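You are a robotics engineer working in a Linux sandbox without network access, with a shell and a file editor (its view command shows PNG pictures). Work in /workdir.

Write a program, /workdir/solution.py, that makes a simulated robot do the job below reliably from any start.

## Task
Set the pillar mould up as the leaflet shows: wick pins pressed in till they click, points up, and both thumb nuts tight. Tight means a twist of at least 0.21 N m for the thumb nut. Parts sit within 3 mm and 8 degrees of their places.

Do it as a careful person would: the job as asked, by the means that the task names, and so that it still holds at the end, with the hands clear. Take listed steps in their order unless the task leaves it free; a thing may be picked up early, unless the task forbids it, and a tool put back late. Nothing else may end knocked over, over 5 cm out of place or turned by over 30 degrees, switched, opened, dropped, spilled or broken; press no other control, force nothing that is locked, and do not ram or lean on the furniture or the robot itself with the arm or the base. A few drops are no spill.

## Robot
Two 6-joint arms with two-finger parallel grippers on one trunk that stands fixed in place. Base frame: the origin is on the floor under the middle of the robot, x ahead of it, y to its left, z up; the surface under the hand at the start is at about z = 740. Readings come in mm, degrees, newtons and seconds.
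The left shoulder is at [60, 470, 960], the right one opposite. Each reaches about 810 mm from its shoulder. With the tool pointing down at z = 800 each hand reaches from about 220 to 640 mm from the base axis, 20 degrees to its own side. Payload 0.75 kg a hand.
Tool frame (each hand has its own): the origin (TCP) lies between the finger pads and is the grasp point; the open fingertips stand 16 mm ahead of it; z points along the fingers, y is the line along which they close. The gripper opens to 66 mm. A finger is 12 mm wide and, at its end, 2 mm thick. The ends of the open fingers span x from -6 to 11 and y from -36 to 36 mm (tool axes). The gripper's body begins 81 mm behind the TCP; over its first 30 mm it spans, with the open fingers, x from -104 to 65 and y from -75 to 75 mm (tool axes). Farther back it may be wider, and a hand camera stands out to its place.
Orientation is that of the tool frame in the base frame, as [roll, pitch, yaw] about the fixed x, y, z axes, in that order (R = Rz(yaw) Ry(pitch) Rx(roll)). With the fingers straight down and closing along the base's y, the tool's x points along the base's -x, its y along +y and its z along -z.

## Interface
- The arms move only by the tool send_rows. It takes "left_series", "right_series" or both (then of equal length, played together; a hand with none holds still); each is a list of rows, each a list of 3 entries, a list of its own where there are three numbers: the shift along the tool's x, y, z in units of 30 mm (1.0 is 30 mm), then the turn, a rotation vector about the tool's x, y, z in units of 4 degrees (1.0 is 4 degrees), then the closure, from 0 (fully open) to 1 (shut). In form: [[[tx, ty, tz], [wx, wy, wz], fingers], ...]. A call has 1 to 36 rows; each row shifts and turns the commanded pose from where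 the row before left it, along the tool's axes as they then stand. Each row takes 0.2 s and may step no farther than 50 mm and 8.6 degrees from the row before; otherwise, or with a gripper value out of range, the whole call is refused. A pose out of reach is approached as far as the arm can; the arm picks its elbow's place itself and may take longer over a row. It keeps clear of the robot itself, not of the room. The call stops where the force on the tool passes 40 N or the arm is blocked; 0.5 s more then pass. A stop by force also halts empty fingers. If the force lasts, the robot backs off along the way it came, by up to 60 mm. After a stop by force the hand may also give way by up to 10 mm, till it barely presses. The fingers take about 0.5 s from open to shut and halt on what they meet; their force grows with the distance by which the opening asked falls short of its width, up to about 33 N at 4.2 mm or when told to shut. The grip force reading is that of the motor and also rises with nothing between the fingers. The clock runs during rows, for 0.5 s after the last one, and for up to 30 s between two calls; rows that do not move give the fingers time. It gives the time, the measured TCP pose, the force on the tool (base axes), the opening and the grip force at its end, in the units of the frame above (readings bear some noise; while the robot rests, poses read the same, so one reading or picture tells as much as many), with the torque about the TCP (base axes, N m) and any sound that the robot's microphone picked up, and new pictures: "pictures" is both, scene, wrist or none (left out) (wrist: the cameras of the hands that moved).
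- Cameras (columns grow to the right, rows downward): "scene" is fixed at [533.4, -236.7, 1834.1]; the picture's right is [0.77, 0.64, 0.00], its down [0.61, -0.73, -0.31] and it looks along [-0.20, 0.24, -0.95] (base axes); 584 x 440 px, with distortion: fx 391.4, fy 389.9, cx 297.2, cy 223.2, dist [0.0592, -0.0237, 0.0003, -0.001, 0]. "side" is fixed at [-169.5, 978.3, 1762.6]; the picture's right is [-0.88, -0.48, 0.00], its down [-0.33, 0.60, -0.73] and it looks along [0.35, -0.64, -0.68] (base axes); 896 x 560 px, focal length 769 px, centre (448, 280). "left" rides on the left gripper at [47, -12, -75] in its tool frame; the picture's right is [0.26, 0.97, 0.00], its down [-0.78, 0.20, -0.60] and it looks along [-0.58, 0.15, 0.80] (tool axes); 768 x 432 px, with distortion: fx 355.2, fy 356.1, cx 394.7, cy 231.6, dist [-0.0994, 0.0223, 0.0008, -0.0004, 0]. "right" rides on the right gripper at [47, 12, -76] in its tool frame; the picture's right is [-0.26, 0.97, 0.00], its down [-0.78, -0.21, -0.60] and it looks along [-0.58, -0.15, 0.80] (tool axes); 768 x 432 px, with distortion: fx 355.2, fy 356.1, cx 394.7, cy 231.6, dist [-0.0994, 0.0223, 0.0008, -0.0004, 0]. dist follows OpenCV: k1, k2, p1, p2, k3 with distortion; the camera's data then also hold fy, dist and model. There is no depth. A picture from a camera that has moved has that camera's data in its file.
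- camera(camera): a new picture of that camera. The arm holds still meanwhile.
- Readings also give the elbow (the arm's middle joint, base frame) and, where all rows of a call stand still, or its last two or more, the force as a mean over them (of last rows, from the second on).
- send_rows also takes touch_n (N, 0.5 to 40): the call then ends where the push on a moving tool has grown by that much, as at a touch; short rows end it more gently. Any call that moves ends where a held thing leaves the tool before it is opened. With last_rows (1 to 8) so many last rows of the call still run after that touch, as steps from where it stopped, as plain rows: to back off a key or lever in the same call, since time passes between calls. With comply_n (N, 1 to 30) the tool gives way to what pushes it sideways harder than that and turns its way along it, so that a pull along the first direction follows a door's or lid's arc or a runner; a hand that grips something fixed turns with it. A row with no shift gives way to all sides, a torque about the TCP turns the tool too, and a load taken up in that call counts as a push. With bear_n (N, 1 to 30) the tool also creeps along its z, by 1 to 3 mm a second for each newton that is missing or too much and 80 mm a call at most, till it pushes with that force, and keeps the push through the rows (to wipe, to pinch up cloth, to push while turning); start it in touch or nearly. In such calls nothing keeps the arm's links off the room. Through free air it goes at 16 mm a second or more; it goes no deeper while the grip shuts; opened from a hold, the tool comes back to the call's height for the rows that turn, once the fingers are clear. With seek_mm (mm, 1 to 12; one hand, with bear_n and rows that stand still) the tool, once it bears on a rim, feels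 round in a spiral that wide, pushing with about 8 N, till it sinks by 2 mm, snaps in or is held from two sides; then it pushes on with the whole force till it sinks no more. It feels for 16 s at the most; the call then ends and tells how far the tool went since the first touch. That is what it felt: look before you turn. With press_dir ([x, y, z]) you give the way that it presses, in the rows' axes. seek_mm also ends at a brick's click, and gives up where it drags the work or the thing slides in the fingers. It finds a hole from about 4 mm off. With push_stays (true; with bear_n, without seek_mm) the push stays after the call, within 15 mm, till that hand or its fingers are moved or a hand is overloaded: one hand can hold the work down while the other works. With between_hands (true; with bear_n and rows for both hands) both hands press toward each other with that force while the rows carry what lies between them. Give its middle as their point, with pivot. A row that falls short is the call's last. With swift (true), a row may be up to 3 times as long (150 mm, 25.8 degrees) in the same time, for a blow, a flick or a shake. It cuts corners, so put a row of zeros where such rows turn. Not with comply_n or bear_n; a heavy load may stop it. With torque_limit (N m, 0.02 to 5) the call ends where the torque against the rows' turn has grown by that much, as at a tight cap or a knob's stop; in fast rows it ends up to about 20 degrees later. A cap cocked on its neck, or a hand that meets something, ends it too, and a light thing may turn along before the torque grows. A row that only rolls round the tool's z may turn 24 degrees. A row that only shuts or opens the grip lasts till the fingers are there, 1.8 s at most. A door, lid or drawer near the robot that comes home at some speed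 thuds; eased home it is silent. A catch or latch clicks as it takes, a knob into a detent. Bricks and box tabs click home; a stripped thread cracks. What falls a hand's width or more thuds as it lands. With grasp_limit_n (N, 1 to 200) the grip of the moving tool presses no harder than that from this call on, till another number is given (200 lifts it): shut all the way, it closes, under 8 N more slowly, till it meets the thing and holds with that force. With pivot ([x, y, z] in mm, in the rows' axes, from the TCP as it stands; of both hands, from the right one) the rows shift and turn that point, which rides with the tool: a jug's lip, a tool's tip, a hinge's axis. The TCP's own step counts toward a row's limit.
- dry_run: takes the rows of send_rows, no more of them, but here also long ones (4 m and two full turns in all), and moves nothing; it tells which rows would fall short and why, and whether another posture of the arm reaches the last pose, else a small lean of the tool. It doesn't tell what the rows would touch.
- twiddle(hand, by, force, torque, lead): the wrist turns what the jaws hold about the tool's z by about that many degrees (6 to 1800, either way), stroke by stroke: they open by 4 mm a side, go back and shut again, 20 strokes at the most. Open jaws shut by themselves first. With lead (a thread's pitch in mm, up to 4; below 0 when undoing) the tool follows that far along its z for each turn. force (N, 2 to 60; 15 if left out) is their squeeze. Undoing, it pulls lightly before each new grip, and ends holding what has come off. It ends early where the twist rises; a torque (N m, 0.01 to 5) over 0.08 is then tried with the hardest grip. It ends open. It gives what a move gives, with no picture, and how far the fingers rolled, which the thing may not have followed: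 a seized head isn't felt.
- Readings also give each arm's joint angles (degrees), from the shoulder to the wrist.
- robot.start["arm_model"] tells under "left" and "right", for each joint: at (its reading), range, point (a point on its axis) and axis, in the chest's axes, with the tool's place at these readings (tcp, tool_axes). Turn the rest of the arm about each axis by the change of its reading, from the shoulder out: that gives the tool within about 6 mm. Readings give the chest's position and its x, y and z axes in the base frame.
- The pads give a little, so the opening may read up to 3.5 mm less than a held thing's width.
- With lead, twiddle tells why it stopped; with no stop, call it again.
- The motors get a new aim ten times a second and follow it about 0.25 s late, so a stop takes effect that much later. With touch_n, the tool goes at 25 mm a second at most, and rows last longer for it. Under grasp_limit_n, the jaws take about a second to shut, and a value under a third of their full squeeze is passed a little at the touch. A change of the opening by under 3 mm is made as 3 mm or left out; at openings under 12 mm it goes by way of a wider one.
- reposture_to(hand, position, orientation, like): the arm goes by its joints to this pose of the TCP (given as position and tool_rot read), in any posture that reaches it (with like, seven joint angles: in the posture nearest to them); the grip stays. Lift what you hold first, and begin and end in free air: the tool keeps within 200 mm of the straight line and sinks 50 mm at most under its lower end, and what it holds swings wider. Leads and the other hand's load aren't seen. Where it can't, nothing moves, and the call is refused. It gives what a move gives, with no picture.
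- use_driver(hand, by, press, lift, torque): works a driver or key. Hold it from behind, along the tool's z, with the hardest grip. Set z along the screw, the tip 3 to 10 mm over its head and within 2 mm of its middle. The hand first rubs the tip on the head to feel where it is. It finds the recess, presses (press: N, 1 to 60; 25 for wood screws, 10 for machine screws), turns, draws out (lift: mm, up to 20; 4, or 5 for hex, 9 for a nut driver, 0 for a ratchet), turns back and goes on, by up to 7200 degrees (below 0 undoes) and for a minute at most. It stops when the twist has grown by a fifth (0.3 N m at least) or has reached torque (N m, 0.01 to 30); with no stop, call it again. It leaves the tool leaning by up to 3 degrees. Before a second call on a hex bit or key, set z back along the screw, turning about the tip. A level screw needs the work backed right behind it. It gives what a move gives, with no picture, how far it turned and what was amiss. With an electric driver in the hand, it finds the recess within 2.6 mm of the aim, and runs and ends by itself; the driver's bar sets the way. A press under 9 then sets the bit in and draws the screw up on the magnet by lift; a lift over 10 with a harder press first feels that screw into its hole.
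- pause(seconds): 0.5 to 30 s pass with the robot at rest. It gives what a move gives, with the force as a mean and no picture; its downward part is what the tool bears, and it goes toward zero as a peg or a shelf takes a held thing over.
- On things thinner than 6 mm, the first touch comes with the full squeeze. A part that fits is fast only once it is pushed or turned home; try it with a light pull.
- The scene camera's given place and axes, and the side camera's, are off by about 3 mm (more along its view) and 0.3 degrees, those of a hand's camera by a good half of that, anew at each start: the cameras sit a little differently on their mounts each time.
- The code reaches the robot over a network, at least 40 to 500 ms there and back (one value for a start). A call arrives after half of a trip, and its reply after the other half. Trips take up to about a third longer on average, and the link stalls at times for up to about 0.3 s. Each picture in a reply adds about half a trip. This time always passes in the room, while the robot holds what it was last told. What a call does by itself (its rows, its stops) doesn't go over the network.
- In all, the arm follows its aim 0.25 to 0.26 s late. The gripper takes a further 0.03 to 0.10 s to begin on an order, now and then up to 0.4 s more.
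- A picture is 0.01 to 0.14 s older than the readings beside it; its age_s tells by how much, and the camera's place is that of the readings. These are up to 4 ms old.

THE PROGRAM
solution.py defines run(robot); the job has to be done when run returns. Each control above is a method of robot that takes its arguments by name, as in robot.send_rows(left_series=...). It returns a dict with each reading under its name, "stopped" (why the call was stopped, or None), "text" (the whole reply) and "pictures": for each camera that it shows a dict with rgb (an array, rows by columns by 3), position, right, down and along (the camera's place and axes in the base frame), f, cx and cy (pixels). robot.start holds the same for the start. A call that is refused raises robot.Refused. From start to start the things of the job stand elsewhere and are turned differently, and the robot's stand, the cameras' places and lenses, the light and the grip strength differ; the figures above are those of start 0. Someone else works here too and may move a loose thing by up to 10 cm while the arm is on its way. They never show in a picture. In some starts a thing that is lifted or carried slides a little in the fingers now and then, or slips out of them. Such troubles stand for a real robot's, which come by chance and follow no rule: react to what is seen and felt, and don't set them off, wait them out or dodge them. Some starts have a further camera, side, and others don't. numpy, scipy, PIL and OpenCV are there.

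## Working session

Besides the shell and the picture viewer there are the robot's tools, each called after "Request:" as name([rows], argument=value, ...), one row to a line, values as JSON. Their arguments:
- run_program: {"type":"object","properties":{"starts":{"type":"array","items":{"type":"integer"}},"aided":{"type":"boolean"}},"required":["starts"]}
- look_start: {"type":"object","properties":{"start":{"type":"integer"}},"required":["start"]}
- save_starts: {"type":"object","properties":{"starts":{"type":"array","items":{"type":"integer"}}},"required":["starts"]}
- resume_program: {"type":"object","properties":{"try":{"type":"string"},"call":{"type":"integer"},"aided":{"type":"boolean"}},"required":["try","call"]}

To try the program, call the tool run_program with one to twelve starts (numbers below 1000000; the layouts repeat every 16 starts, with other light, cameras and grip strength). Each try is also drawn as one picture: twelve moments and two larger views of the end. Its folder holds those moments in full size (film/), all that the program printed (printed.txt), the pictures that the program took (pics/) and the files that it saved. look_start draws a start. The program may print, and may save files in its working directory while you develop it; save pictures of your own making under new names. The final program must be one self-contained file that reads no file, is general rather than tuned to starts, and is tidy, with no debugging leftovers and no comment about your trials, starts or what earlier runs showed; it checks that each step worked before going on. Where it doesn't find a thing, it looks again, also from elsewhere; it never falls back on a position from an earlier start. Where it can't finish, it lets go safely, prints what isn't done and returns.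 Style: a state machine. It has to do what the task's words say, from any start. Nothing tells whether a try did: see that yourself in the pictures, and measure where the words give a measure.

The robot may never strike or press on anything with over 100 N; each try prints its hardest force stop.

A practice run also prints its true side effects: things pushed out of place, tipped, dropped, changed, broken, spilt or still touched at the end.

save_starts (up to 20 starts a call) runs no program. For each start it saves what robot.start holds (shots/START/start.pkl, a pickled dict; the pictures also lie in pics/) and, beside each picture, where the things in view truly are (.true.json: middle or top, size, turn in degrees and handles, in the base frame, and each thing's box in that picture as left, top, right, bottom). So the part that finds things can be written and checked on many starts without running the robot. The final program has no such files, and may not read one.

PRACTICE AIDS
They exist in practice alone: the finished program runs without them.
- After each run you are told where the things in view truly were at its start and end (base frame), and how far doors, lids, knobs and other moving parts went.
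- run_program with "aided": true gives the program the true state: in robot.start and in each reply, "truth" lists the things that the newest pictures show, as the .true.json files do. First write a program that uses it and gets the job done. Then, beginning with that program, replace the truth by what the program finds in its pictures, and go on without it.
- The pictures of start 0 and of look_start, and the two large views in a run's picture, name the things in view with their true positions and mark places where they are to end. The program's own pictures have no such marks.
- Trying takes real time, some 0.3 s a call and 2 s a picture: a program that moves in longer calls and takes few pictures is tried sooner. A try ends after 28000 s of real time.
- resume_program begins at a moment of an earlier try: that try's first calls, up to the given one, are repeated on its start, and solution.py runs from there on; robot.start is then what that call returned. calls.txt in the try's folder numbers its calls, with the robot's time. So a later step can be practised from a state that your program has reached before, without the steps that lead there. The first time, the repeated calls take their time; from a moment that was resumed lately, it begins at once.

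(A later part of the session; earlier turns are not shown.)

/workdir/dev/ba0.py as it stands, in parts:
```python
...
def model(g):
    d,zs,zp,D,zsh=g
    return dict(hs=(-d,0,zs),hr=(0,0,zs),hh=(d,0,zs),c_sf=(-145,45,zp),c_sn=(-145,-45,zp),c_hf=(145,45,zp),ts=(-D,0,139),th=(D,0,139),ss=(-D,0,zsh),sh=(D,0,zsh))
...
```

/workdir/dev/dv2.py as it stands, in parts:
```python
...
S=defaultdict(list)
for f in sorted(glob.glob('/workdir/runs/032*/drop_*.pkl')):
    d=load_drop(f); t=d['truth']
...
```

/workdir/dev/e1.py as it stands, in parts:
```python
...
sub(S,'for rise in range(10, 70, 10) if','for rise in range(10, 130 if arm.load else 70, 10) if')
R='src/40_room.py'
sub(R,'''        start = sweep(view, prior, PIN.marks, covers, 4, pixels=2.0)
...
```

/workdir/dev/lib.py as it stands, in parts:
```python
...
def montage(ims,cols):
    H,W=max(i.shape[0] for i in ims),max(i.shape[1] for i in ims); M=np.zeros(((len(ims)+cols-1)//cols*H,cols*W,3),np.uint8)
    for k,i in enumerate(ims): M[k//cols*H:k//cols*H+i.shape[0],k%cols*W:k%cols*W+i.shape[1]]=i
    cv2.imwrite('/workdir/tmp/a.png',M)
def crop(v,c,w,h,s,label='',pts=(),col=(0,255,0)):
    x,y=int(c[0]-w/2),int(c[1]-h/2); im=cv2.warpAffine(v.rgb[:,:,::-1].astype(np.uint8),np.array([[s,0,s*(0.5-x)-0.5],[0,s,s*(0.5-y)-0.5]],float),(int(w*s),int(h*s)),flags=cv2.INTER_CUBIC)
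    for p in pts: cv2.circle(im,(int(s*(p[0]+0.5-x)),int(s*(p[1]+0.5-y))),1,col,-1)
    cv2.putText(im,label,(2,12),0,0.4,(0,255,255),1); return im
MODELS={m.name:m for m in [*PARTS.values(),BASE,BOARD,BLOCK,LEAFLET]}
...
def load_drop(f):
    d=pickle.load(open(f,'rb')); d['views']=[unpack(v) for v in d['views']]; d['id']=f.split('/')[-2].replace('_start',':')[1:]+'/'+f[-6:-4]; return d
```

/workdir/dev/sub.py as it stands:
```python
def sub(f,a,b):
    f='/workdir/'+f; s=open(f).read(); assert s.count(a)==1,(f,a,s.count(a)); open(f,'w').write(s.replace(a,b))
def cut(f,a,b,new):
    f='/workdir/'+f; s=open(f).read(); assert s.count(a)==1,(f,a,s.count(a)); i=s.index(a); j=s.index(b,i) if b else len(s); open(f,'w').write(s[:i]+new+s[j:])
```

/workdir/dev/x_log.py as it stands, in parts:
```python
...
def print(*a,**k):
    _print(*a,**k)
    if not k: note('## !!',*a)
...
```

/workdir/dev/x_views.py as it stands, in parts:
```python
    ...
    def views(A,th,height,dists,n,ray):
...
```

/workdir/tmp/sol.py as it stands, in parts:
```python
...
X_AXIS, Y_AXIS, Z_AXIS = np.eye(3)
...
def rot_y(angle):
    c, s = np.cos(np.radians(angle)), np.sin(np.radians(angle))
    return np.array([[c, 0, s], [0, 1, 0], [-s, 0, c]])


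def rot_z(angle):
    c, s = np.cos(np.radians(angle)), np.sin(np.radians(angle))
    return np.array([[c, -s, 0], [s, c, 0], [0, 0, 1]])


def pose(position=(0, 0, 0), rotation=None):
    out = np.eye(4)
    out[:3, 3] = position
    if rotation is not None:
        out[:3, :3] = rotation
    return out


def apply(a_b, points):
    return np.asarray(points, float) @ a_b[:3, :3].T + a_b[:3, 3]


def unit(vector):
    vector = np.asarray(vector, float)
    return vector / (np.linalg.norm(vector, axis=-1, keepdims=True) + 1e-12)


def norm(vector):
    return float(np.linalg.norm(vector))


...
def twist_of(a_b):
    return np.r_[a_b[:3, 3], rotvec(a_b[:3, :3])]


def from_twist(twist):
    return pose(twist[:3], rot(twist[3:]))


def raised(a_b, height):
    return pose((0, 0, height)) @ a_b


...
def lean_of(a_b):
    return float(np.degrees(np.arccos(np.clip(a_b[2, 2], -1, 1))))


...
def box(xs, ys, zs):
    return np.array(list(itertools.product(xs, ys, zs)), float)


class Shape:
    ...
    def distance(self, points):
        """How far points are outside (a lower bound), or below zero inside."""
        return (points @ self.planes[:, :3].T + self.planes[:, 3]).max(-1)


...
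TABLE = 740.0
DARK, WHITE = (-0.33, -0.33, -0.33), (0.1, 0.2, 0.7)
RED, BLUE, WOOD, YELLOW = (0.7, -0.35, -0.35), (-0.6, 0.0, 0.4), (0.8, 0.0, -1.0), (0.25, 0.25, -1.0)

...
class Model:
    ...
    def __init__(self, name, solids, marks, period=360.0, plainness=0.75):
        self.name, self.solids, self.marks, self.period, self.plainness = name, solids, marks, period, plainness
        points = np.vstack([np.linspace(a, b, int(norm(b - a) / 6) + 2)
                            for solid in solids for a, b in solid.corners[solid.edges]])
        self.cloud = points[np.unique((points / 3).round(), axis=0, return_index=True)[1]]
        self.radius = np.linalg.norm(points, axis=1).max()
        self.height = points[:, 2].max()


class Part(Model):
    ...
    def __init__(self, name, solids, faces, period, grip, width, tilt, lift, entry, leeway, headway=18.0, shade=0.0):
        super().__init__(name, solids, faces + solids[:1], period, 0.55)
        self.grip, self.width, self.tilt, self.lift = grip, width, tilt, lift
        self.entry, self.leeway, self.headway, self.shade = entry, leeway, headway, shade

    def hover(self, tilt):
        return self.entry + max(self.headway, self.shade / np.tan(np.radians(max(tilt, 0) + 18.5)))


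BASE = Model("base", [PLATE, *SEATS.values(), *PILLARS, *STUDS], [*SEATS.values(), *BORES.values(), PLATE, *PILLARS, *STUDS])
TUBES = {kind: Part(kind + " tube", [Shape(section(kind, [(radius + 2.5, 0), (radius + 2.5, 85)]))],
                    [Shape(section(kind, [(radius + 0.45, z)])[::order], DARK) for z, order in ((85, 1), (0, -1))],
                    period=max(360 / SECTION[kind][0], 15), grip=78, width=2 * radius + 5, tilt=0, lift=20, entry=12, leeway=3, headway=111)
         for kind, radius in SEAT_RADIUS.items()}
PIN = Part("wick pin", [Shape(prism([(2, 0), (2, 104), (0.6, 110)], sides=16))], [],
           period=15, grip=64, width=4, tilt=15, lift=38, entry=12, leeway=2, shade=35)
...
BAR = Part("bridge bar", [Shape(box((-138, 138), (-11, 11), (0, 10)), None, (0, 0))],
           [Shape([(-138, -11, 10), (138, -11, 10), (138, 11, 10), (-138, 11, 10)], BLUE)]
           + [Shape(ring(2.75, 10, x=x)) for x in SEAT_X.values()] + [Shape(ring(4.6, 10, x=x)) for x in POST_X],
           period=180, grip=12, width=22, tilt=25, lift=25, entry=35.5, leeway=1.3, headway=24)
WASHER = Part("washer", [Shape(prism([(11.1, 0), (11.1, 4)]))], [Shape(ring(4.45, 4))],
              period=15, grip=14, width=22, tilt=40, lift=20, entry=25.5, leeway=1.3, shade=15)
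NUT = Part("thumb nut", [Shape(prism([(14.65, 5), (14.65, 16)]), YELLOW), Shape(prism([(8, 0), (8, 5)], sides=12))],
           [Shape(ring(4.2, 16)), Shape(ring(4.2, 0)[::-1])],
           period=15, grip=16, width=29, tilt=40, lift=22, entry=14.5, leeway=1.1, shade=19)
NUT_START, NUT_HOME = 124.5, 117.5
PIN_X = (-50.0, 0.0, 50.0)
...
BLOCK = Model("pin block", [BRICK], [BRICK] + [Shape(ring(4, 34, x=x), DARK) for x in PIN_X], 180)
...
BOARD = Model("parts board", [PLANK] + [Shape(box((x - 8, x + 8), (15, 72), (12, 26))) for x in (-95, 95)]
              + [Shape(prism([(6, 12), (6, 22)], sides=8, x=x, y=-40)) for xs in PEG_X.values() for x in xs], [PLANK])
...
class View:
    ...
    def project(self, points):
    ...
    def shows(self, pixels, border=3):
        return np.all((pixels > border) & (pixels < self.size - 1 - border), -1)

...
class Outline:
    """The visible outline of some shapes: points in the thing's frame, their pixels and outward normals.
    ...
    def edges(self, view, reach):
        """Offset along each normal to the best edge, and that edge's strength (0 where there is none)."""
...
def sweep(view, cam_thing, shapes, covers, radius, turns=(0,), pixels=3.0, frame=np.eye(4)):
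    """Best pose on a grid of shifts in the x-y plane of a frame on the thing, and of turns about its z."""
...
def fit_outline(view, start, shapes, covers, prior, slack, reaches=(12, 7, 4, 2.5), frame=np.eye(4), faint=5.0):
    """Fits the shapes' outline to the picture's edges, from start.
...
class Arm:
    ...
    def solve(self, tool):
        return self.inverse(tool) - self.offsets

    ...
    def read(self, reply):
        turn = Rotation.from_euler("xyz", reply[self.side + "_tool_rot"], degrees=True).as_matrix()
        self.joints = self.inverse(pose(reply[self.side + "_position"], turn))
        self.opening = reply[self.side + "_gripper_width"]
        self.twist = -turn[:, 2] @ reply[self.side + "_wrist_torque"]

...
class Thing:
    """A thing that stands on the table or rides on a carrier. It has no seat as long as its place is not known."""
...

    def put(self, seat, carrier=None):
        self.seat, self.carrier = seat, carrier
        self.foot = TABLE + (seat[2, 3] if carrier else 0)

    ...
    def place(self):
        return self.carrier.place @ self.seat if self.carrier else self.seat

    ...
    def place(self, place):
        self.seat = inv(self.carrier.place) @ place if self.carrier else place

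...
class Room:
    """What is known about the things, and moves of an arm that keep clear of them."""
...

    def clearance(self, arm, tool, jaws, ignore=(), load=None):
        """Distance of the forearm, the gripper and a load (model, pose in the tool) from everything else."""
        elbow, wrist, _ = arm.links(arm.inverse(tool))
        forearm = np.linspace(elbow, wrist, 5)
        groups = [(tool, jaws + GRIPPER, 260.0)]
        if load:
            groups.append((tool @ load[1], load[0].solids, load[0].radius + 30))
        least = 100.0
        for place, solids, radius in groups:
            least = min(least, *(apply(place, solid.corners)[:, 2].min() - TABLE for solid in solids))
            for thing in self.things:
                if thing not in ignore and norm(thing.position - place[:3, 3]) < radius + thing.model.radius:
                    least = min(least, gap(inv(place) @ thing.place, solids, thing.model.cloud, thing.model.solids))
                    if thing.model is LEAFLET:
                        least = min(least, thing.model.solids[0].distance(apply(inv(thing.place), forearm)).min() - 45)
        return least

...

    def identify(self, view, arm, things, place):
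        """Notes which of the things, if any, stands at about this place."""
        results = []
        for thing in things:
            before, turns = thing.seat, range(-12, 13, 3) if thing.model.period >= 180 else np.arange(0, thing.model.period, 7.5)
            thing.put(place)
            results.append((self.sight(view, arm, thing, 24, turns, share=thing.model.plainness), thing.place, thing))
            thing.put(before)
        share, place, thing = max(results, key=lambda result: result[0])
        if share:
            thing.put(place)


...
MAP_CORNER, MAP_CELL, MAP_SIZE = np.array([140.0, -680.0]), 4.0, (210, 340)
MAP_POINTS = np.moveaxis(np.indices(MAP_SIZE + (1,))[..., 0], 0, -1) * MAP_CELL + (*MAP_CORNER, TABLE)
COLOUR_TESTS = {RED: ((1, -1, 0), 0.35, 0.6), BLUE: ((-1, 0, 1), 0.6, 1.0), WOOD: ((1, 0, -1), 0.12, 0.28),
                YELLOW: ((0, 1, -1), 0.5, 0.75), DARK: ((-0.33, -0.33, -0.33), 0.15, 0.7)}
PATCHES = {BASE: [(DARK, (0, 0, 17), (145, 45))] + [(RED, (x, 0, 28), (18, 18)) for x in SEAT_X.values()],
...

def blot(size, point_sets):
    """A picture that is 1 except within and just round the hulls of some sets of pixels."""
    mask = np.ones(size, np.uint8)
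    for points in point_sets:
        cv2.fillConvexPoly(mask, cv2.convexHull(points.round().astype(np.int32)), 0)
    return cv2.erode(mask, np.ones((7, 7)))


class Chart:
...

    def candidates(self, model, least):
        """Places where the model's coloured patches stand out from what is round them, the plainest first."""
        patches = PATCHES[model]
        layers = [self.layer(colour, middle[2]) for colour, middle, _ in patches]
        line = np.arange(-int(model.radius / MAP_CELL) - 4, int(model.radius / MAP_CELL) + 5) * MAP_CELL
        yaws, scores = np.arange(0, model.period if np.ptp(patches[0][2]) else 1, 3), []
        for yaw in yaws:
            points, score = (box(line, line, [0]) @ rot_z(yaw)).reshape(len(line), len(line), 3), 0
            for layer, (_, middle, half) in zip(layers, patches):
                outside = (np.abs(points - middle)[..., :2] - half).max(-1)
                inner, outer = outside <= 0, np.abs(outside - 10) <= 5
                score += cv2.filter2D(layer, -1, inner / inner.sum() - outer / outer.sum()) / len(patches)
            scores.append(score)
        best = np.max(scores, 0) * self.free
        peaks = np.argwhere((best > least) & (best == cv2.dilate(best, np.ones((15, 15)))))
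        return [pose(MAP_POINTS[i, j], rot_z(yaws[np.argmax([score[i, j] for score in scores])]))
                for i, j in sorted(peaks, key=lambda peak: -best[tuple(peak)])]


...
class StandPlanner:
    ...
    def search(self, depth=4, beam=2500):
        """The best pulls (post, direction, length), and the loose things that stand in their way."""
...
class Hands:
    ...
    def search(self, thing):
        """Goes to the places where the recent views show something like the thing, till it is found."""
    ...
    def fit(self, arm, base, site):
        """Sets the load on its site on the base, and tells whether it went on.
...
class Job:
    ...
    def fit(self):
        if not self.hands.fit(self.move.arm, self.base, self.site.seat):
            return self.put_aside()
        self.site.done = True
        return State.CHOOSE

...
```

View /workdir/tmp/a.png

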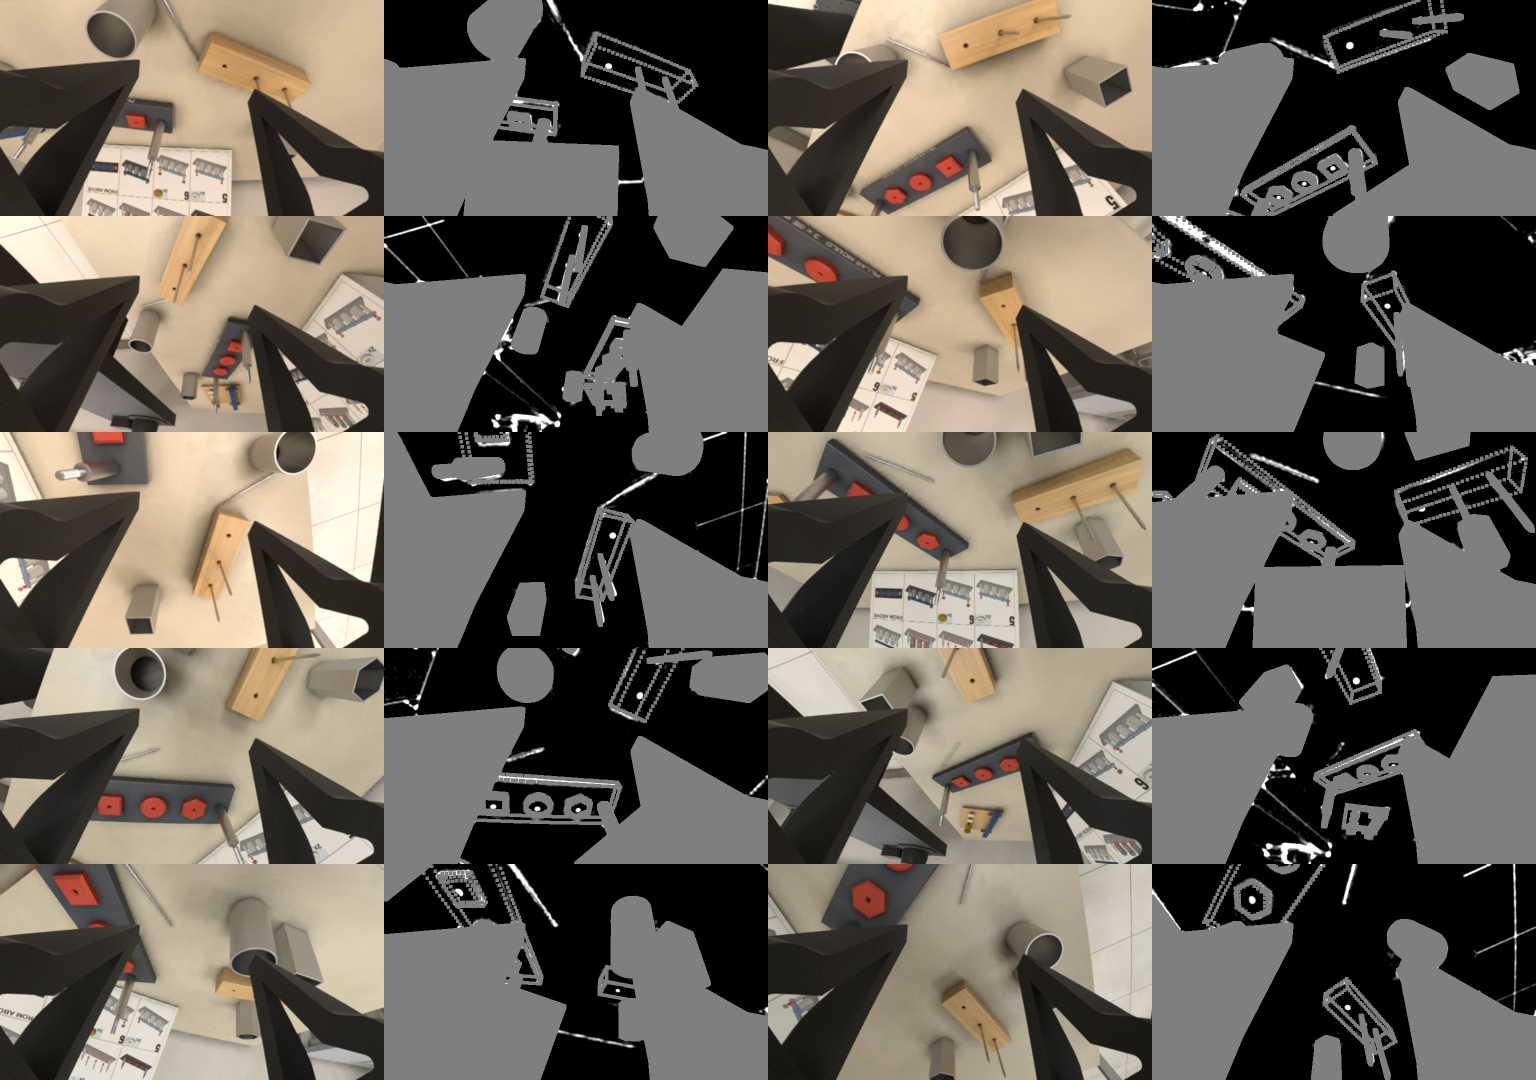

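```bash
cd /workdir/dev && cat > ../src/47_fallen.py <<'EOF'


# ---------------------------------------------------------------- finding a part that has fallen

SIGNS = {PIN: [THIN], BAR: [BLUE], WASHER: [WHITE], NUT: [YELLOW], **{tube: [STEEL, DARK] for tube in TUBES.values()}}


class Hunt:
    """Looks for a part, which may lie anyhow, in pictures that a hand has taken from several sides."""

    def __init__(self, room, arm, views, thing):
        self.room, self.arm, self.views, self.thing, self.part = room, arm, views, thing, thing.model
        chart = Chart(views, room.things, [BOARD, BLOCK] + [BASE] * (DARK not in SIGNS[self.part]), 11)
        self.ballots = []
        for view, shade, mask in zip(chart.views, chart.shades, chart.masks):
            sign = np.nan_to_num(np.max([colour_share(shade, colour) for colour in SIGNS[self.part]], 0) * mask)
            sign = cv2.GaussianBlur(cv2.dilate(sign, np.ones((7, 7))), (0, 0), 2.5) - 0.4
            self.ballots.append((view, np.where(np.isnan(mask), np.maximum(sign, 0), sign)))

    def votes(self, points):
        """By how many views points are seen in the part's colour, less those that see them otherwise."""
        inside = np.all((points[..., :2] > self.room.bounds[0]) & (points[..., :2] < self.room.bounds[1]), -1)
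        return inside * sum(cv2.remap(ballot, view.project(apply(inv(view.place), points)).astype(np.float32), None, cv2.INTER_LINEAR)
                            for view, ballot in self.ballots)

    def lines(self, middle):
        """Middles and directions of the lines, as long as the part, that get the most votes."""
        side, rng = np.arange(-260, 261, 4), np.random.default_rng(0)
        grid = (box(side, side, np.arange(0, 130, 4)) + (*middle[:2], TABLE)).reshape(len(side), -1, 3)
        votes, length = self.votes(grid), np.ptp(self.part.cloud, axis=0).max()
        points, odds = grid[votes > 0.7], votes[votes > 0.7] ** 4
        if len(points):
            middles, ways = rng.choice(points, 20000, p=odds / odds.sum()), unit(rng.normal(size=(20000, 3)) * (1, 1, 0.5))
            steps = np.linspace(-0.5, 0.5, 21)[:, None] * length
            scores = self.votes(middles[:, None] + ways[:, None] * steps).mean(1)
            while scores.max() > 0.4:
                line = np.r_[middles[scores.argmax()], ways[scores.argmax()] * length / 2]
                for spread in (length / 6, 8, 6, 4, 3, 2):
                    tries = rng.normal(line, spread, (1500, 6))
                    score = self.votes(tries[:, None, :3] + unit(tries[:, None, 3:]) * steps).mean(1)
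                    line = tries[np.argsort(-score)[:40]].mean(0)
                near = np.linalg.norm(middles[:, None, :2] - [line[:2], middles[scores.argmax(), :2]], axis=2).min(1)
                scores[near < 20 + length / 8] = 0
                yield line[:3], unit(line[3:])

    def guesses(self, middle, way):
        """Poses that the part may have along such a line."""
        part, across = self.part, unit(np.cross(Z_AXIS, way))
        if part is BAR:
            return [pose(middle, np.c_[way, across, np.cross(way, across)]) @ pose(-part.centre)]
        if part is PIN:
            return [pose(middle, np.c_[np.cross(across, axis), across, axis]) @ pose(-part.centre) for axis in (way, -way)]
        ground = (*middle[:2], self.room.ground(middle))
        return [pose(ground, rot_z(yaw)) @ rest for rest, period in part.rests for yaw in np.arange(0, period, 15)]

    def agree(self, place, slack):
        """Fits each view on its own. Gives the share of the outline that shows, and the mean of the poses."""
        self.thing.put(place, fallen=True)
        fits = [self.room.fit_fallen(view, self.arm, self.thing, slack) for view in self.views]
        self.thing.put(None)
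        weights = np.array([fit.count * fit.share ** 4 for fit in fits]) + 1e-6
        change = np.average([twist_of(inv(place) @ view.place @ fit.pose) for view, fit in zip(self.views, fits)], 0, weights)
        return sum(fit.count for fit in fits) / sum(len(fit.hits) + 2 for fit in fits), place @ from_twist(change)

    def find(self, middle):
        """The part's pose, or None."""
        found = [(0.55, None)]
        for line in itertools.islice(self.lines(middle), 5):
            rated = [(0, place) for place in self.guesses(*line)]
            for slack, keep in ((6, 4), (3, 3), (0.5, 1)):
                rated = sorted((self.agree(place, slack) for _, place in rated), key=lambda result: -result[0])[:keep]
            found += rated
            if rated[0][0] > 0.8:
                break
        self.found = found
        return max(found, key=lambda result: result[0])[1]
EOF
cat > /tmp/e.py <<'EOF'
from sub import *
sub('src/10_models.py','''DARK, WHITE = (-0.33, -0.33, -0.33), (0.1, 0.2, 0.7)
''','''DARK, WHITE, STEEL, THIN = (-0.33, -0.33, -0.33), (0.1, 0.2, 0.7), "steel", "thin"
''')
sub('src/10_models.py','''        self.entry, self.leeway, self.headway, self.shade = entry, leeway, headway, shade
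''','''        self.entry, self.leeway, self.headway, self.shade = entry, leeway, headway, shade
        self.rests = [(np.eye(4), period)]

    def may_rest(self, lean, period):
        """Notes a further way to lie on a level surface, and after which turn that looks the same."""
        rest = pose(rotation=rot_y(lean)) @ pose(-self.centre)
        self.rests.append((raised(rest, -apply(rest, self.cloud)[:, 2].min()), period))
''')
sub('src/10_models.py','''        self.height = points[:, 2].max()
''','''        self.height = points[:, 2].max()
        self.centre = self.height / 2 * Z_AXIS
''')
sub('src/10_models.py','''NUT_START, NUT_HOME''','''for tube in TUBES.values():
    tube.may_rest(90, 180)
PIN.may_rest(90, 360)
NUT.may_rest(90, 360)
NUT.may_rest(180, 15)
NUT_START, NUT_HOME''')
sub('src/40_room.py','''    def put(self, seat, carrier=None):
        self.seat, self.carrier = seat, carrier
''','''    def put(self, seat, carrier=None, fallen=False):
        self.seat, self.carrier, self.fallen = seat, carrier, fallen
''')
sub('src/40_room.py','''    def clearance(self''','''    def ground(self, point):
        """The height of what a part would rest on, under a point."""
        column = np.linspace((*point[:2], TABLE), point + 5 * Z_AXIS, 100)
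        filled = [solid.distance(apply(inv(thing.place), column)) < 3 for thing in self.things for solid in thing.model.solids]
        return column[np.any(filled, 0), 2].max(initial=TABLE + 3) - 3

    def clearance(self''')
sub('src/40_room.py','''    def identify(self''','''    def fit_fallen(self, view, arm, thing, slack):
        """Fits a fallen part, which may be turned from its known place by about slack."""
        marks, covers, middle = thing.model.marks, self.covers(view, arm, thing), pose(thing.model.centre, thing.place[:3, :3].T)
        start = sweep(view, inv(view.place) @ thing.place, marks, covers, 10, (0, -slack, slack), 2.0, middle)
        return fit_outline(view, start, marks, covers, start, (6, 6, 3, slack, slack, slack), (7, 4, 2.5, 2.5), middle)

    def identify(self''')
sub('src/45_survey.py','''0.15, 0.7)}''','''0.15, 0.7),
                WHITE: ((-0.2, 0, 1.2), 0.08, 0.2), STEEL: ((-1, 0, 1), 0.04, 0.12), THIN: ((0.33, 0.33, 0.33), 0.04, 0.1)}''')
cut('src/45_survey.py','def blot(','    def candidates(','''def blot(size, point_sets, margin=7):
    """A picture that is 1 except within and just round the hulls of some sets of pixels."""
    mask = np.ones(size, np.uint8)
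    for points in point_sets:
        cv2.fillConvexPoly(mask, cv2.convexHull(points.round().astype(np.int32)), 0)
    return cv2.erode(mask, np.ones((margin, margin)))


def colour_share(shade, colour):
    """How surely each pixel has a colour, from the logarithm of its ratio to the table's."""
    weights, low, high = COLOUR_TESTS[colour]
    if colour is THIN:
        levels = np.clip(180 + 70 * shade, 0, 255).astype(np.uint8)
        shade = cv2.GaussianBlur(cv2.absdiff(levels, cv2.medianBlur(levels, 17)) / 70, (0, 0), 1.5)
    return np.clip((shade @ weights - low) / (high - low), 0, 1)


class Chart:
    """Where some views show which colour. Known things are left out, but of the grounds' low solids only the edges."""

    def __init__(self, views, known, grounds=(), margin=7):
        self.views, self.shades, self.masks, hidden = [], [], [], []
        solids = [(thing, solid, apply(thing.place, solid.corners)) for thing in known for solid in thing.model.solids]
        self.free = blot(MAP_SIZE, [((corners[:, :2] - MAP_CORNER) / MAP_CELL)[:, ::-1] for _, _, corners in solids])
        for thing, solid, corners in solids:
            steps = np.linspace(*corners[solid.edges.T], 5)
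            low = thing.model in grounds and solid.centre[2] < 40
            hidden += list(np.stack([steps[:-1], steps[1:]], 2).reshape(-1, 2, 3)) if low else [corners]
        for view in views:
            mask = blot(view.rgb.shape[:2], [view.project(apply(inv(view.place), corners)) for corners in hidden + view.robot_parts], margin)
            pixels = self.pixels(view, 0)[45:140, 30:310][self.free[45:140, 30:310] > 0]
            columns, rows = pixels[view.shows(pixels)].round().astype(int).T
            bare = view.rgb[rows, columns][mask[rows, columns] > 0]
            if len(bare) > 200:
                self.views.append(view)
                self.shades.append(np.log((cv2.GaussianBlur(view.rgb, (0, 0), 0.8) + 5) / (np.percentile(bare, 55, axis=0) + 5)))
                self.masks.append(np.where(mask, 1, np.nan))

    @staticmethod
    def pixels(view, height):
        return view.project(apply(inv(view.place), MAP_POINTS + (0, 0, height))).astype(np.float32)

    def layer(self, colour, height):
        """For each cell, how surely all views that see it show the colour at that height."""
        layers = [cv2.remap(colour_share(shade, colour) * mask, self.pixels(view, height), None, cv2.INTER_LINEAR, borderValue=np.nan)
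                  for view, shade, mask in zip(self.views, self.shades, self.masks)]
        return np.nan_to_num(np.fmin.reduce(layers)).astype(np.float32)

''')
EOF
python3 -c "exec(open('/tmp/e.py').read())"; cat sub.py
cat > fnd.py <<'EOF'
from lib import *
import sol
class A: opening=66; load=None
ims=[]; prev={}
for f in sorted(glob.glob('/workdir/runs/032*/drop_*.pkl')):
    d=load_drop(f); t=d['truth']; run=d['id'][:-3]
    if not t or not re.search(sys.argv[1],d['name']+d['id']): continue
    R=Room(); R.inventory=[]; R.bounds=d['bounds']; A.mount=d['mount']
    for n,p in d['things']:
        q=[q for c,q in prev.get(run,[]) if norm(apply(p,MODELS[n].centre)-c)<1.5]; R.inventory.append(Thing(MODELS[n],q[0] if q else p))
    part=MODELS[d['name']]; th=Thing(part); R.inventory.append(th); t0=time.time()
    H=Hunt(R,A,d['views'][:-1],th); p=H.find((d['a'][:3,3]+2*d['b'][:3,3])/3)
    s=' '.join('%.2f%s'%(s,'*'*bool(norm(apply(q,part.centre)-t['centre'])<15)) for s,q in H.found[1:])
    if p is not None and norm(apply(p,part.centre)-t['centre'])<15: prev.setdefault(run,[]).append((np.array(t['centre']),p))
    print(d['id'],d['name'][:7],t['tilt'],'%ds'%(time.time()-t0),s,*(() if p is None else ((apply(p,part.centre)-t['centre']).round().astype(int),'lean',round(lean_of(p)))),flush=True)
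    if len(sys.argv)>2 and p is not None:
        for v in H.views: ims.append(crop(v,v.project(apply(inv(v.place)@p,part.centre)),150,150,2,d['id'],Outline(v,inv(v.place)@p,part.marks,[]).pixels))
if ims: montage(ims,5)
EOF
(python3 fnd.py 'pin' > ../tmp/f1.txt 2>&1 & sleep 3; python3 fnd.py 'tube|bar|nut|wash' > ../tmp/f2.txt 2>&1; wait); cat ../tmp/f1.txt ../tmp/f2.txt | sed -E 's/ +/ /g; s/\[ /[/g'
```

```text
def sub(f,a,b):
    f='/workdir/'+f; s=open(f).read(); assert s.count(a)==1,(f,a,s.count(a)); open(f,'w').write(s.replace(a,b))
def cut(f,a,b,new):
    f='/workdir/'+f; s=open(f).read(); assert s.count(a)==1,(f,a,s.count(a)); i=s.index(a); j=s.index(b,i) if b else len(s); open(f,'w').write(s[:i]+new+s[j:])
32:0/00 wick pi 69 2s 0.76* 0.82 [233 64 -23] lean 87
32:0/01 wick pi 4 1s 0.90* [0 7 0] lean 5
32:0/02 wick pi 80 5s 0.70* 0.71* 0.69* 0.79 0.66 [278 94 -5] lean 91
32:10/00 wick pi 90 5s 0.77* 0.78* 0.43 0.76* 0.36 [-1 -3 -2] lean 88
32:10/01 wick pi 3 2s 0.94* [0 -1 -1] lean 3
32:11/00 wick pi 90 2s 0.85* [2 3 -6] lean 88
32:11/01 wick pi 3 2s 0.82* [0 6 9] lean 4
32:11/02 wick pi 90 5s 0.75* 0.78* 0.74* 0.35 0.16 [3 0 -8] lean 90
32:14/00 wick pi 0 2s 0.95* [-2 2 -3] lean 1
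32:14/01 wick pi 110 5s 0.72* 0.75* 0.57 0.75* 0.52 [3 2 -7] lean 67
32:14/02 wick pi 90 2s 0.81* [-3 2 -6] lean 90
32:2/00 wick pi 106 5s 0.58* 0.57* 0.32 0.62 0.46 [-5 -11 -11] lean 55
32:2/01 wick pi 3 2s 0.91* [-5 3 3] lean 4
32:3/00 wick pi 90 5s 0.79* 0.61 0.72 0.30 0.44 [-3 -6 -4] lean 88
32:3/01 wick pi 90 5s 0.77* 0.74* 0.75* 0.25 [1 -2 -3] lean 88
32:5/00 wick pi 90 5s 0.80* 0.45 0.25 0.47 0.79* [8 4 -3] lean 91
32:5/01 wick pi 112 2s 0.80 [-27 -48 -25] lean 91
32:5/02 wick pi 90 2s 0.81* [5 -1 -5] lean 90
32:7/00 wick pi 111 4s 0.68 0.38 0.27 0.34 0.35 [20 1 -3] lean 115
32:7/01 wick pi 4 3s 0.56 0.92 [15 2 0] lean 3
32:7/02 wick pi 4 2s 0.90 [16 3 -1] lean 5
32:8/00 wick pi 4 3s 0.25 0.92* [-4 -9 1] lean 5
32:8/01 wick pi 2 3s 0.38 0.30 0.47 0.87* [-2 -8 1] lean 3
32:8/02 wick pi 4 3s 0.46 0.45 0.45 0.90* [-1 -8 -1] lean 5
32:9/00 wick pi 79 5s 0.65* 0.34 0.65* 0.34 0.31 [-4 -1 -3] lean 96
32:9/01 wick pi 90 6s 0.67* 0.63* 0.80* 0.34 0.24 [-3 -8 -7] lean 94
32:9/02 wick pi 99 6s 0.53 0.59 0.16 0.29 0.31 [17 22 3] lean 85
32:0/03 square 90 6s 0.89* [0 6 1] lean 90
32:0/04 hexagon 0 6s 0.87* [-1 4 1] lean 0
32:0/05 bridge 0 2s 0.97* [1 5 2] lean 1
32:0/06 washer 180 1s 0.84* [2 4 -2] lean 0
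32:0/07 washer 0 2s 0.74* 0.03 [4 6 -8] lean 0
32:11/03 round t 0 8s 0.80* 0.81* [0 3 0] lean 1
32:11/04 hexagon 0 24s 0.79* 0.79* 0.79* 0.41 0.38 [1 2 -1] lean 1
32:11/05 bridge 0 5s 0.80* 0.78* 0.57 0.52 0.51 [-2 -3 -1] lean 3
32:11/06 washer 0 1s 0.88* [-1 -2 -1] lean 1
32:11/07 washer 0 1s 0.89* [0 -1 -3] lean 0
32:11/08 thumb n 180 6s 0.93* [-1 -3 -2] lean 179
32:11/09 thumb n 0 5s 0.88* [-1 -4 -2] lean 0
32:2/03 round t 0 5s 0.92* [-5 4 2] lean 0
32:3/03 square 0 28s 0.80* 0.28 0.79* 0.79* 0.79* [-3 -5 -1] lean 0
32:3/04 round t 0 5s 0.87* [-2 -4 0] lean 0
32:3/05 bridge 5 2s 0.97* [-6 -4 0] lean 5
32:3/06 washer 0 1s 0.93* [-4 -3 -1] lean 1
32:3/07 washer 180 1s 0.93* [-5 -3 -1] lean 0
32:3/08 thumb n 26 5s 0.68* [-6 -2 -3] lean 3
32:3/09 thumb n 0 6s 0.93* [-4 -3 -3] lean 1
32:5/03 square 0 23s 0.24 0.25 0.77* 0.28 0.27 [4 2 -2] lean 0
32:5/04 round t 0 5s 0.88* [4 2 1] lean 0
32:5/05 bridge 0 2s 0.93* [3 0 -3] lean 4
32:5/06 washer 0 2s 0.16 0.92* [4 0 -4] lean 1
32:5/07 washer 0 1s 0.88* [3 0 -2] lean 0
32:5/08 thumb n 0 6s 0.95* [4 0 -4] lean 1
32:5/09 thumb n 0 6s 0.94* [4 -1 -4] lean 1
32:8/03 square 90 5s 0.80* [-2 -8 0] lean 90
32:9/03 hexagon 90 5s 0.88* [-6 -4 -1] lean 90
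32:9/04 round t 90 4s 0.84* [-2 -4 -1] lean 90
32:9/05 bridge 0 2s 0.91* [5 5 0] lean 3
32:9/06 washer 0 3s 0.02 0.30 0.24 0.00 0.14
```

```bash
cd /workdir/dev && cat > /tmp/e.py <<'EOF'
from sub import *
sub('src/47_fallen.py','''                yield line[:3], unit(line[3:])
''','''                yield score.max(), line[:3], unit(line[3:])
''')
cut('src/47_fallen.py','''        weights = np.array([fit.count''',None,'''        weights = [fit.share ** 4 * inv(fit.spread + VIEW_SPREAD) + 1e-4 * np.eye(6) for fit in fits]
        pulls = [weight @ twist_of(inv(place) @ view.place @ fit.pose) for weight, view, fit in zip(weights, self.views, fits)]
        share = sum(fit.count for fit in fits) / sum(len(fit.hits) + 2 for fit in fits)
        return share, place @ from_twist(np.linalg.solve(sum(weights), sum(pulls)))

    def find(self, middle):
        """The part's pose, or None."""
        found = [(0.55, None)]
        self.log = []
        for votes, *line in sorted(itertools.islice(self.lines(middle), 12), key=lambda line: -line[0])[:5]:
            rated = [(0, place) for place in self.guesses(*line)]
            for slack, keep in ((6, 4), (3, 3), (0.5, 1)):
                rated = sorted((self.agree(place, slack) for _, place in rated), key=lambda result: -result[0])[:keep]
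            found += rated
            self.log.append((votes, line, rated[0]))
        return max(found, key=lambda result: result[0])[1]
''')
sub('src/47_fallen.py','''

class Hunt''','''VIEW_SPREAD = np.diag([2, 2, 2, 0.5, 0.5, 0.5]) ** 2


class Hunt''')
sub('src/10_models.py','''NUT.may_rest(90, 360)
NUT.may_rest(180, 15)
''','''NUT.may_rest(90, 360)
NUT.may_rest(180, 15)
NUT.may_rest(28, 360)
WASHER.may_rest(28, 360)
''')
EOF
python3 -c "exec(open('/tmp/e.py').read())"
python3 - <<'EOF'
s=open('fnd.py').read()
i=s.index("    s=' '.join"); j=s.index("    if len(sys.argv)>2")
s=s[:i]+'''    ok=lambda q:bool(norm(apply(q,part.centre)-t['centre'])<22)
    s=' '.join('%.1f/%.2f%s'%(v,s,'*'*ok(q)) for v,l,(s,q) in H.log)
    g=[(l,q) for v,l,(s_,q) in H.log if ok(q)]; p=g[0][1] if g else p
    if g: prev.setdefault(run,[]).append((np.array(t['centre']),p))
    print(d['id'][3:],d['name'][:3],t['tilt'],s,*(() if not g else ((g[0][0][0]-t['centre']).round().astype(int),round(np.degrees(np.arccos(abs(g[0][0][1][2])))),(apply(p,part.centre)-t['centre']).round().astype(int),round(lean_of(p)))),flush=True)
'''+s[j:]
open('fnd.py','w').write(s)
EOF
(python3 fnd.py 'pin' > ../tmp/f1.txt 2>&1 & sleep 3; python3 fnd.py 'bar|3/08|9/06|0/07' > ../tmp/f2.txt 2>&1; wait); cat ../tmp/f1.txt ../tmp/f2.txt | sed -E 's/ +/ /g; s/\[ /[/g'
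```

```text
0/00 wic 69 1.4/0.79* 0.9/0.82 0.9/0.47 0.8/0.48 0.8/0.36 [3 5 -6] 68 [0 2 -2] 70
0/01 wic 4 1.7/0.93* 1.2/0.59 1.1/0.62 1.0/0.68 1.0/0.68 [-1 7 0] 7 [-2 6 0] 4
0/02 wic 80 2.0/0.72* 2.0/0.71* 2.0/0.70* 1.1/0.75 1.1/0.75 [4 5 -4] 81 [0 5 -1] 101
10/00 wic 90 1.4/0.77* 1.4/0.76* 1.4/0.78* 0.8/0.35 0.7/0.40 [3 -1 -1] 89 [3 -3 -2] 89
10/01 wic 3 1.5/0.93* 0.7/0.31 [-1 -2 0] 2 [-1 -1 0] 3
11/00 wic 90 2.5/0.84* 2.5/0.84* 2.5/0.82* 0.8/0.11 0.7/0.28 [3 2 -6] 87 [4 2 -4] 91
11/01 wic 3 1.6/0.91* 0.9/0.31 0.9/0.57 0.9/0.44 0.8/0.54 [1 3 10] 5 [0 3 0] 3
11/02 wic 90 2.1/0.78* 2.1/0.74* 2.0/0.72* 0.7/0.17 0.7/0.45 [2 0 -6] 88 [3 2 -6] 90
14/00 wic 0 1.7/0.96* 1.0/0.56 0.9/0.58 0.9/0.53 0.9/0.63 [-3 1 -1] 2 [-3 1 -4] 1
14/01 wic 110 2.3/0.73* 2.3/0.73* 2.1/0.72* 1.3/0.59 1.3/0.53 [-1 2 -6] 66 [-1 2 -4] 111
14/02 wic 90 2.9/0.80* 2.9/0.76* 2.9/0.77* 0.9/0.51 0.9/0.30 [-3 2 -6] 90 [-3 2 -6] 89
2/00 wic 106 1.7/0.66* 1.7/0.63* 1.6/0.57* 1.3/0.51* 1.3/0.45 [-9 -7 -5] 53 [-6 -9 -6] 126
2/01 wic 3 1.7/0.95* 0.7/0.32 0.7/0.29 [-4 3 6] 5 [-5 3 1] 3
3/00 wic 90 1.5/0.71* 1.5/0.79* 1.0/0.60 0.8/0.29 0.8/0.44 [8 -6 -18] 69 [3 -10 -16] 102
3/01 wic 90 1.5/0.79* 1.5/0.81* 1.4/0.77* 0.7/0.22 [0 -3 -2] 86 [1 -1 -3] 89
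5/00 wic 90 1.4/0.76* 1.4/0.81* 0.9/0.48 0.8/0.46 0.7/0.24 [8 4 -1] 87 [8 3 -2] 91
5/01 wic 112 2.7/0.83 2.7/0.83 2.7/0.80 2.3/0.75* 2.3/0.74* [-1 -3 -2] 63 [2 1 -1] 68
5/02 wic 90 1.9/0.81* 1.9/0.81* 1.9/0.79* 1.7/0.75 1.6/0.80 [5 3 -3] 88 [5 1 -3] 89
7/00 wic 111 1.8/0.75* 1.7/0.77* 1.5/0.67 1.2/0.40 1.2/0.30 [22 2 -3] 63 [13 2 0] 68
7/01 wic 4 1.6/0.93* 1.1/0.25 0.9/0.27 0.9/0.34 0.8/0.42 [14 1 2] 3 [14 2 1] 4
7/02 wic 4 1.5/0.90* 1.0/0.48 0.9/0.30 0.8/0.38 0.8/0.58 [14 2 2] 3 [14 2 0] 4
8/00 wic 4 1.3/0.30 1.3/0.94* 1.1/0.29 1.0/0.22 1.0/0.33 [-4 -9 2] 6 [-4 -9 -1] 4
8/01 wic 2 1.3/0.87* 1.1/0.32 1.1/0.32 1.1/0.27 1.0/0.55 [-5 -8 8] 3 [-4 -8 5] 3
8/02 wic 4 1.4/0.90* 1.1/0.45 1.1/0.41 1.1/0.55 1.1/0.56 [-2 -8 1] 5 [-2 -9 -1] 4
9/00 wic 79 1.8/0.78* 1.8/0.72* 1.6/0.39 1.3/0.47 0.9/0.30 [-6 -3 -2] 84 [-2 -4 -1] 79
9/01 wic 90 1.6/0.79* 1.3/0.55* 1.3/0.61* 1.0/0.34 1.0/0.25 [-4 -5 -5] 86 [-5 -7 -4] 87
9/02 wic 99 1.5/0.60 1.3/0.58* 0.9/0.27 0.8/0.38 0.7/0.26 [-2 -3 -2] 74 [-5 -5 0] 79
0/05 bri 0 2.1/0.97* 2.1/0.97* 1.8/0.72 1.3/0.32 1.0/0.29 [-1 7 -4] 90 [1 5 2] 0
0/07 was 0 1.1/0.77* 0.6/0.04 [-8 5 4] 38 [3 5 -2] 26
11/05 bri 0 2.7/0.81* 2.6/0.80* 2.5/0.54 2.2/0.55 2.1/0.51 [7 -2 -4] 88 [-2 -4 0] 1
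3/05 bri 5 2.4/0.96* 2.4/0.96* 2.4/0.88* 2.0/0.78 1.8/0.68 [-4 -3 -7] 85 [-6 -4 0] 5
3/08 thu 26 2.6/0.83* 2.5/0.83* [-4 6 -9] 27 [-5 -2 -1] 27
5/05 bri 0 2.1/0.96* 2.1/0.96* 1.9/0.78 1.9/0.70 1.8/0.79 [9 3 -16] 90 [2 -1 -2] 1
9/05 bri 0 2.2/0.96* 2.1/0.96* 2.1/0.74 1.5/0.73 1.4/0.48 [8 -1 -9] 82 [4 6 2] 1
9/06 was 0 1.2/0.22 1.2/0.03 1.1/0.17 1.1/0.21 1.1/0.22
```

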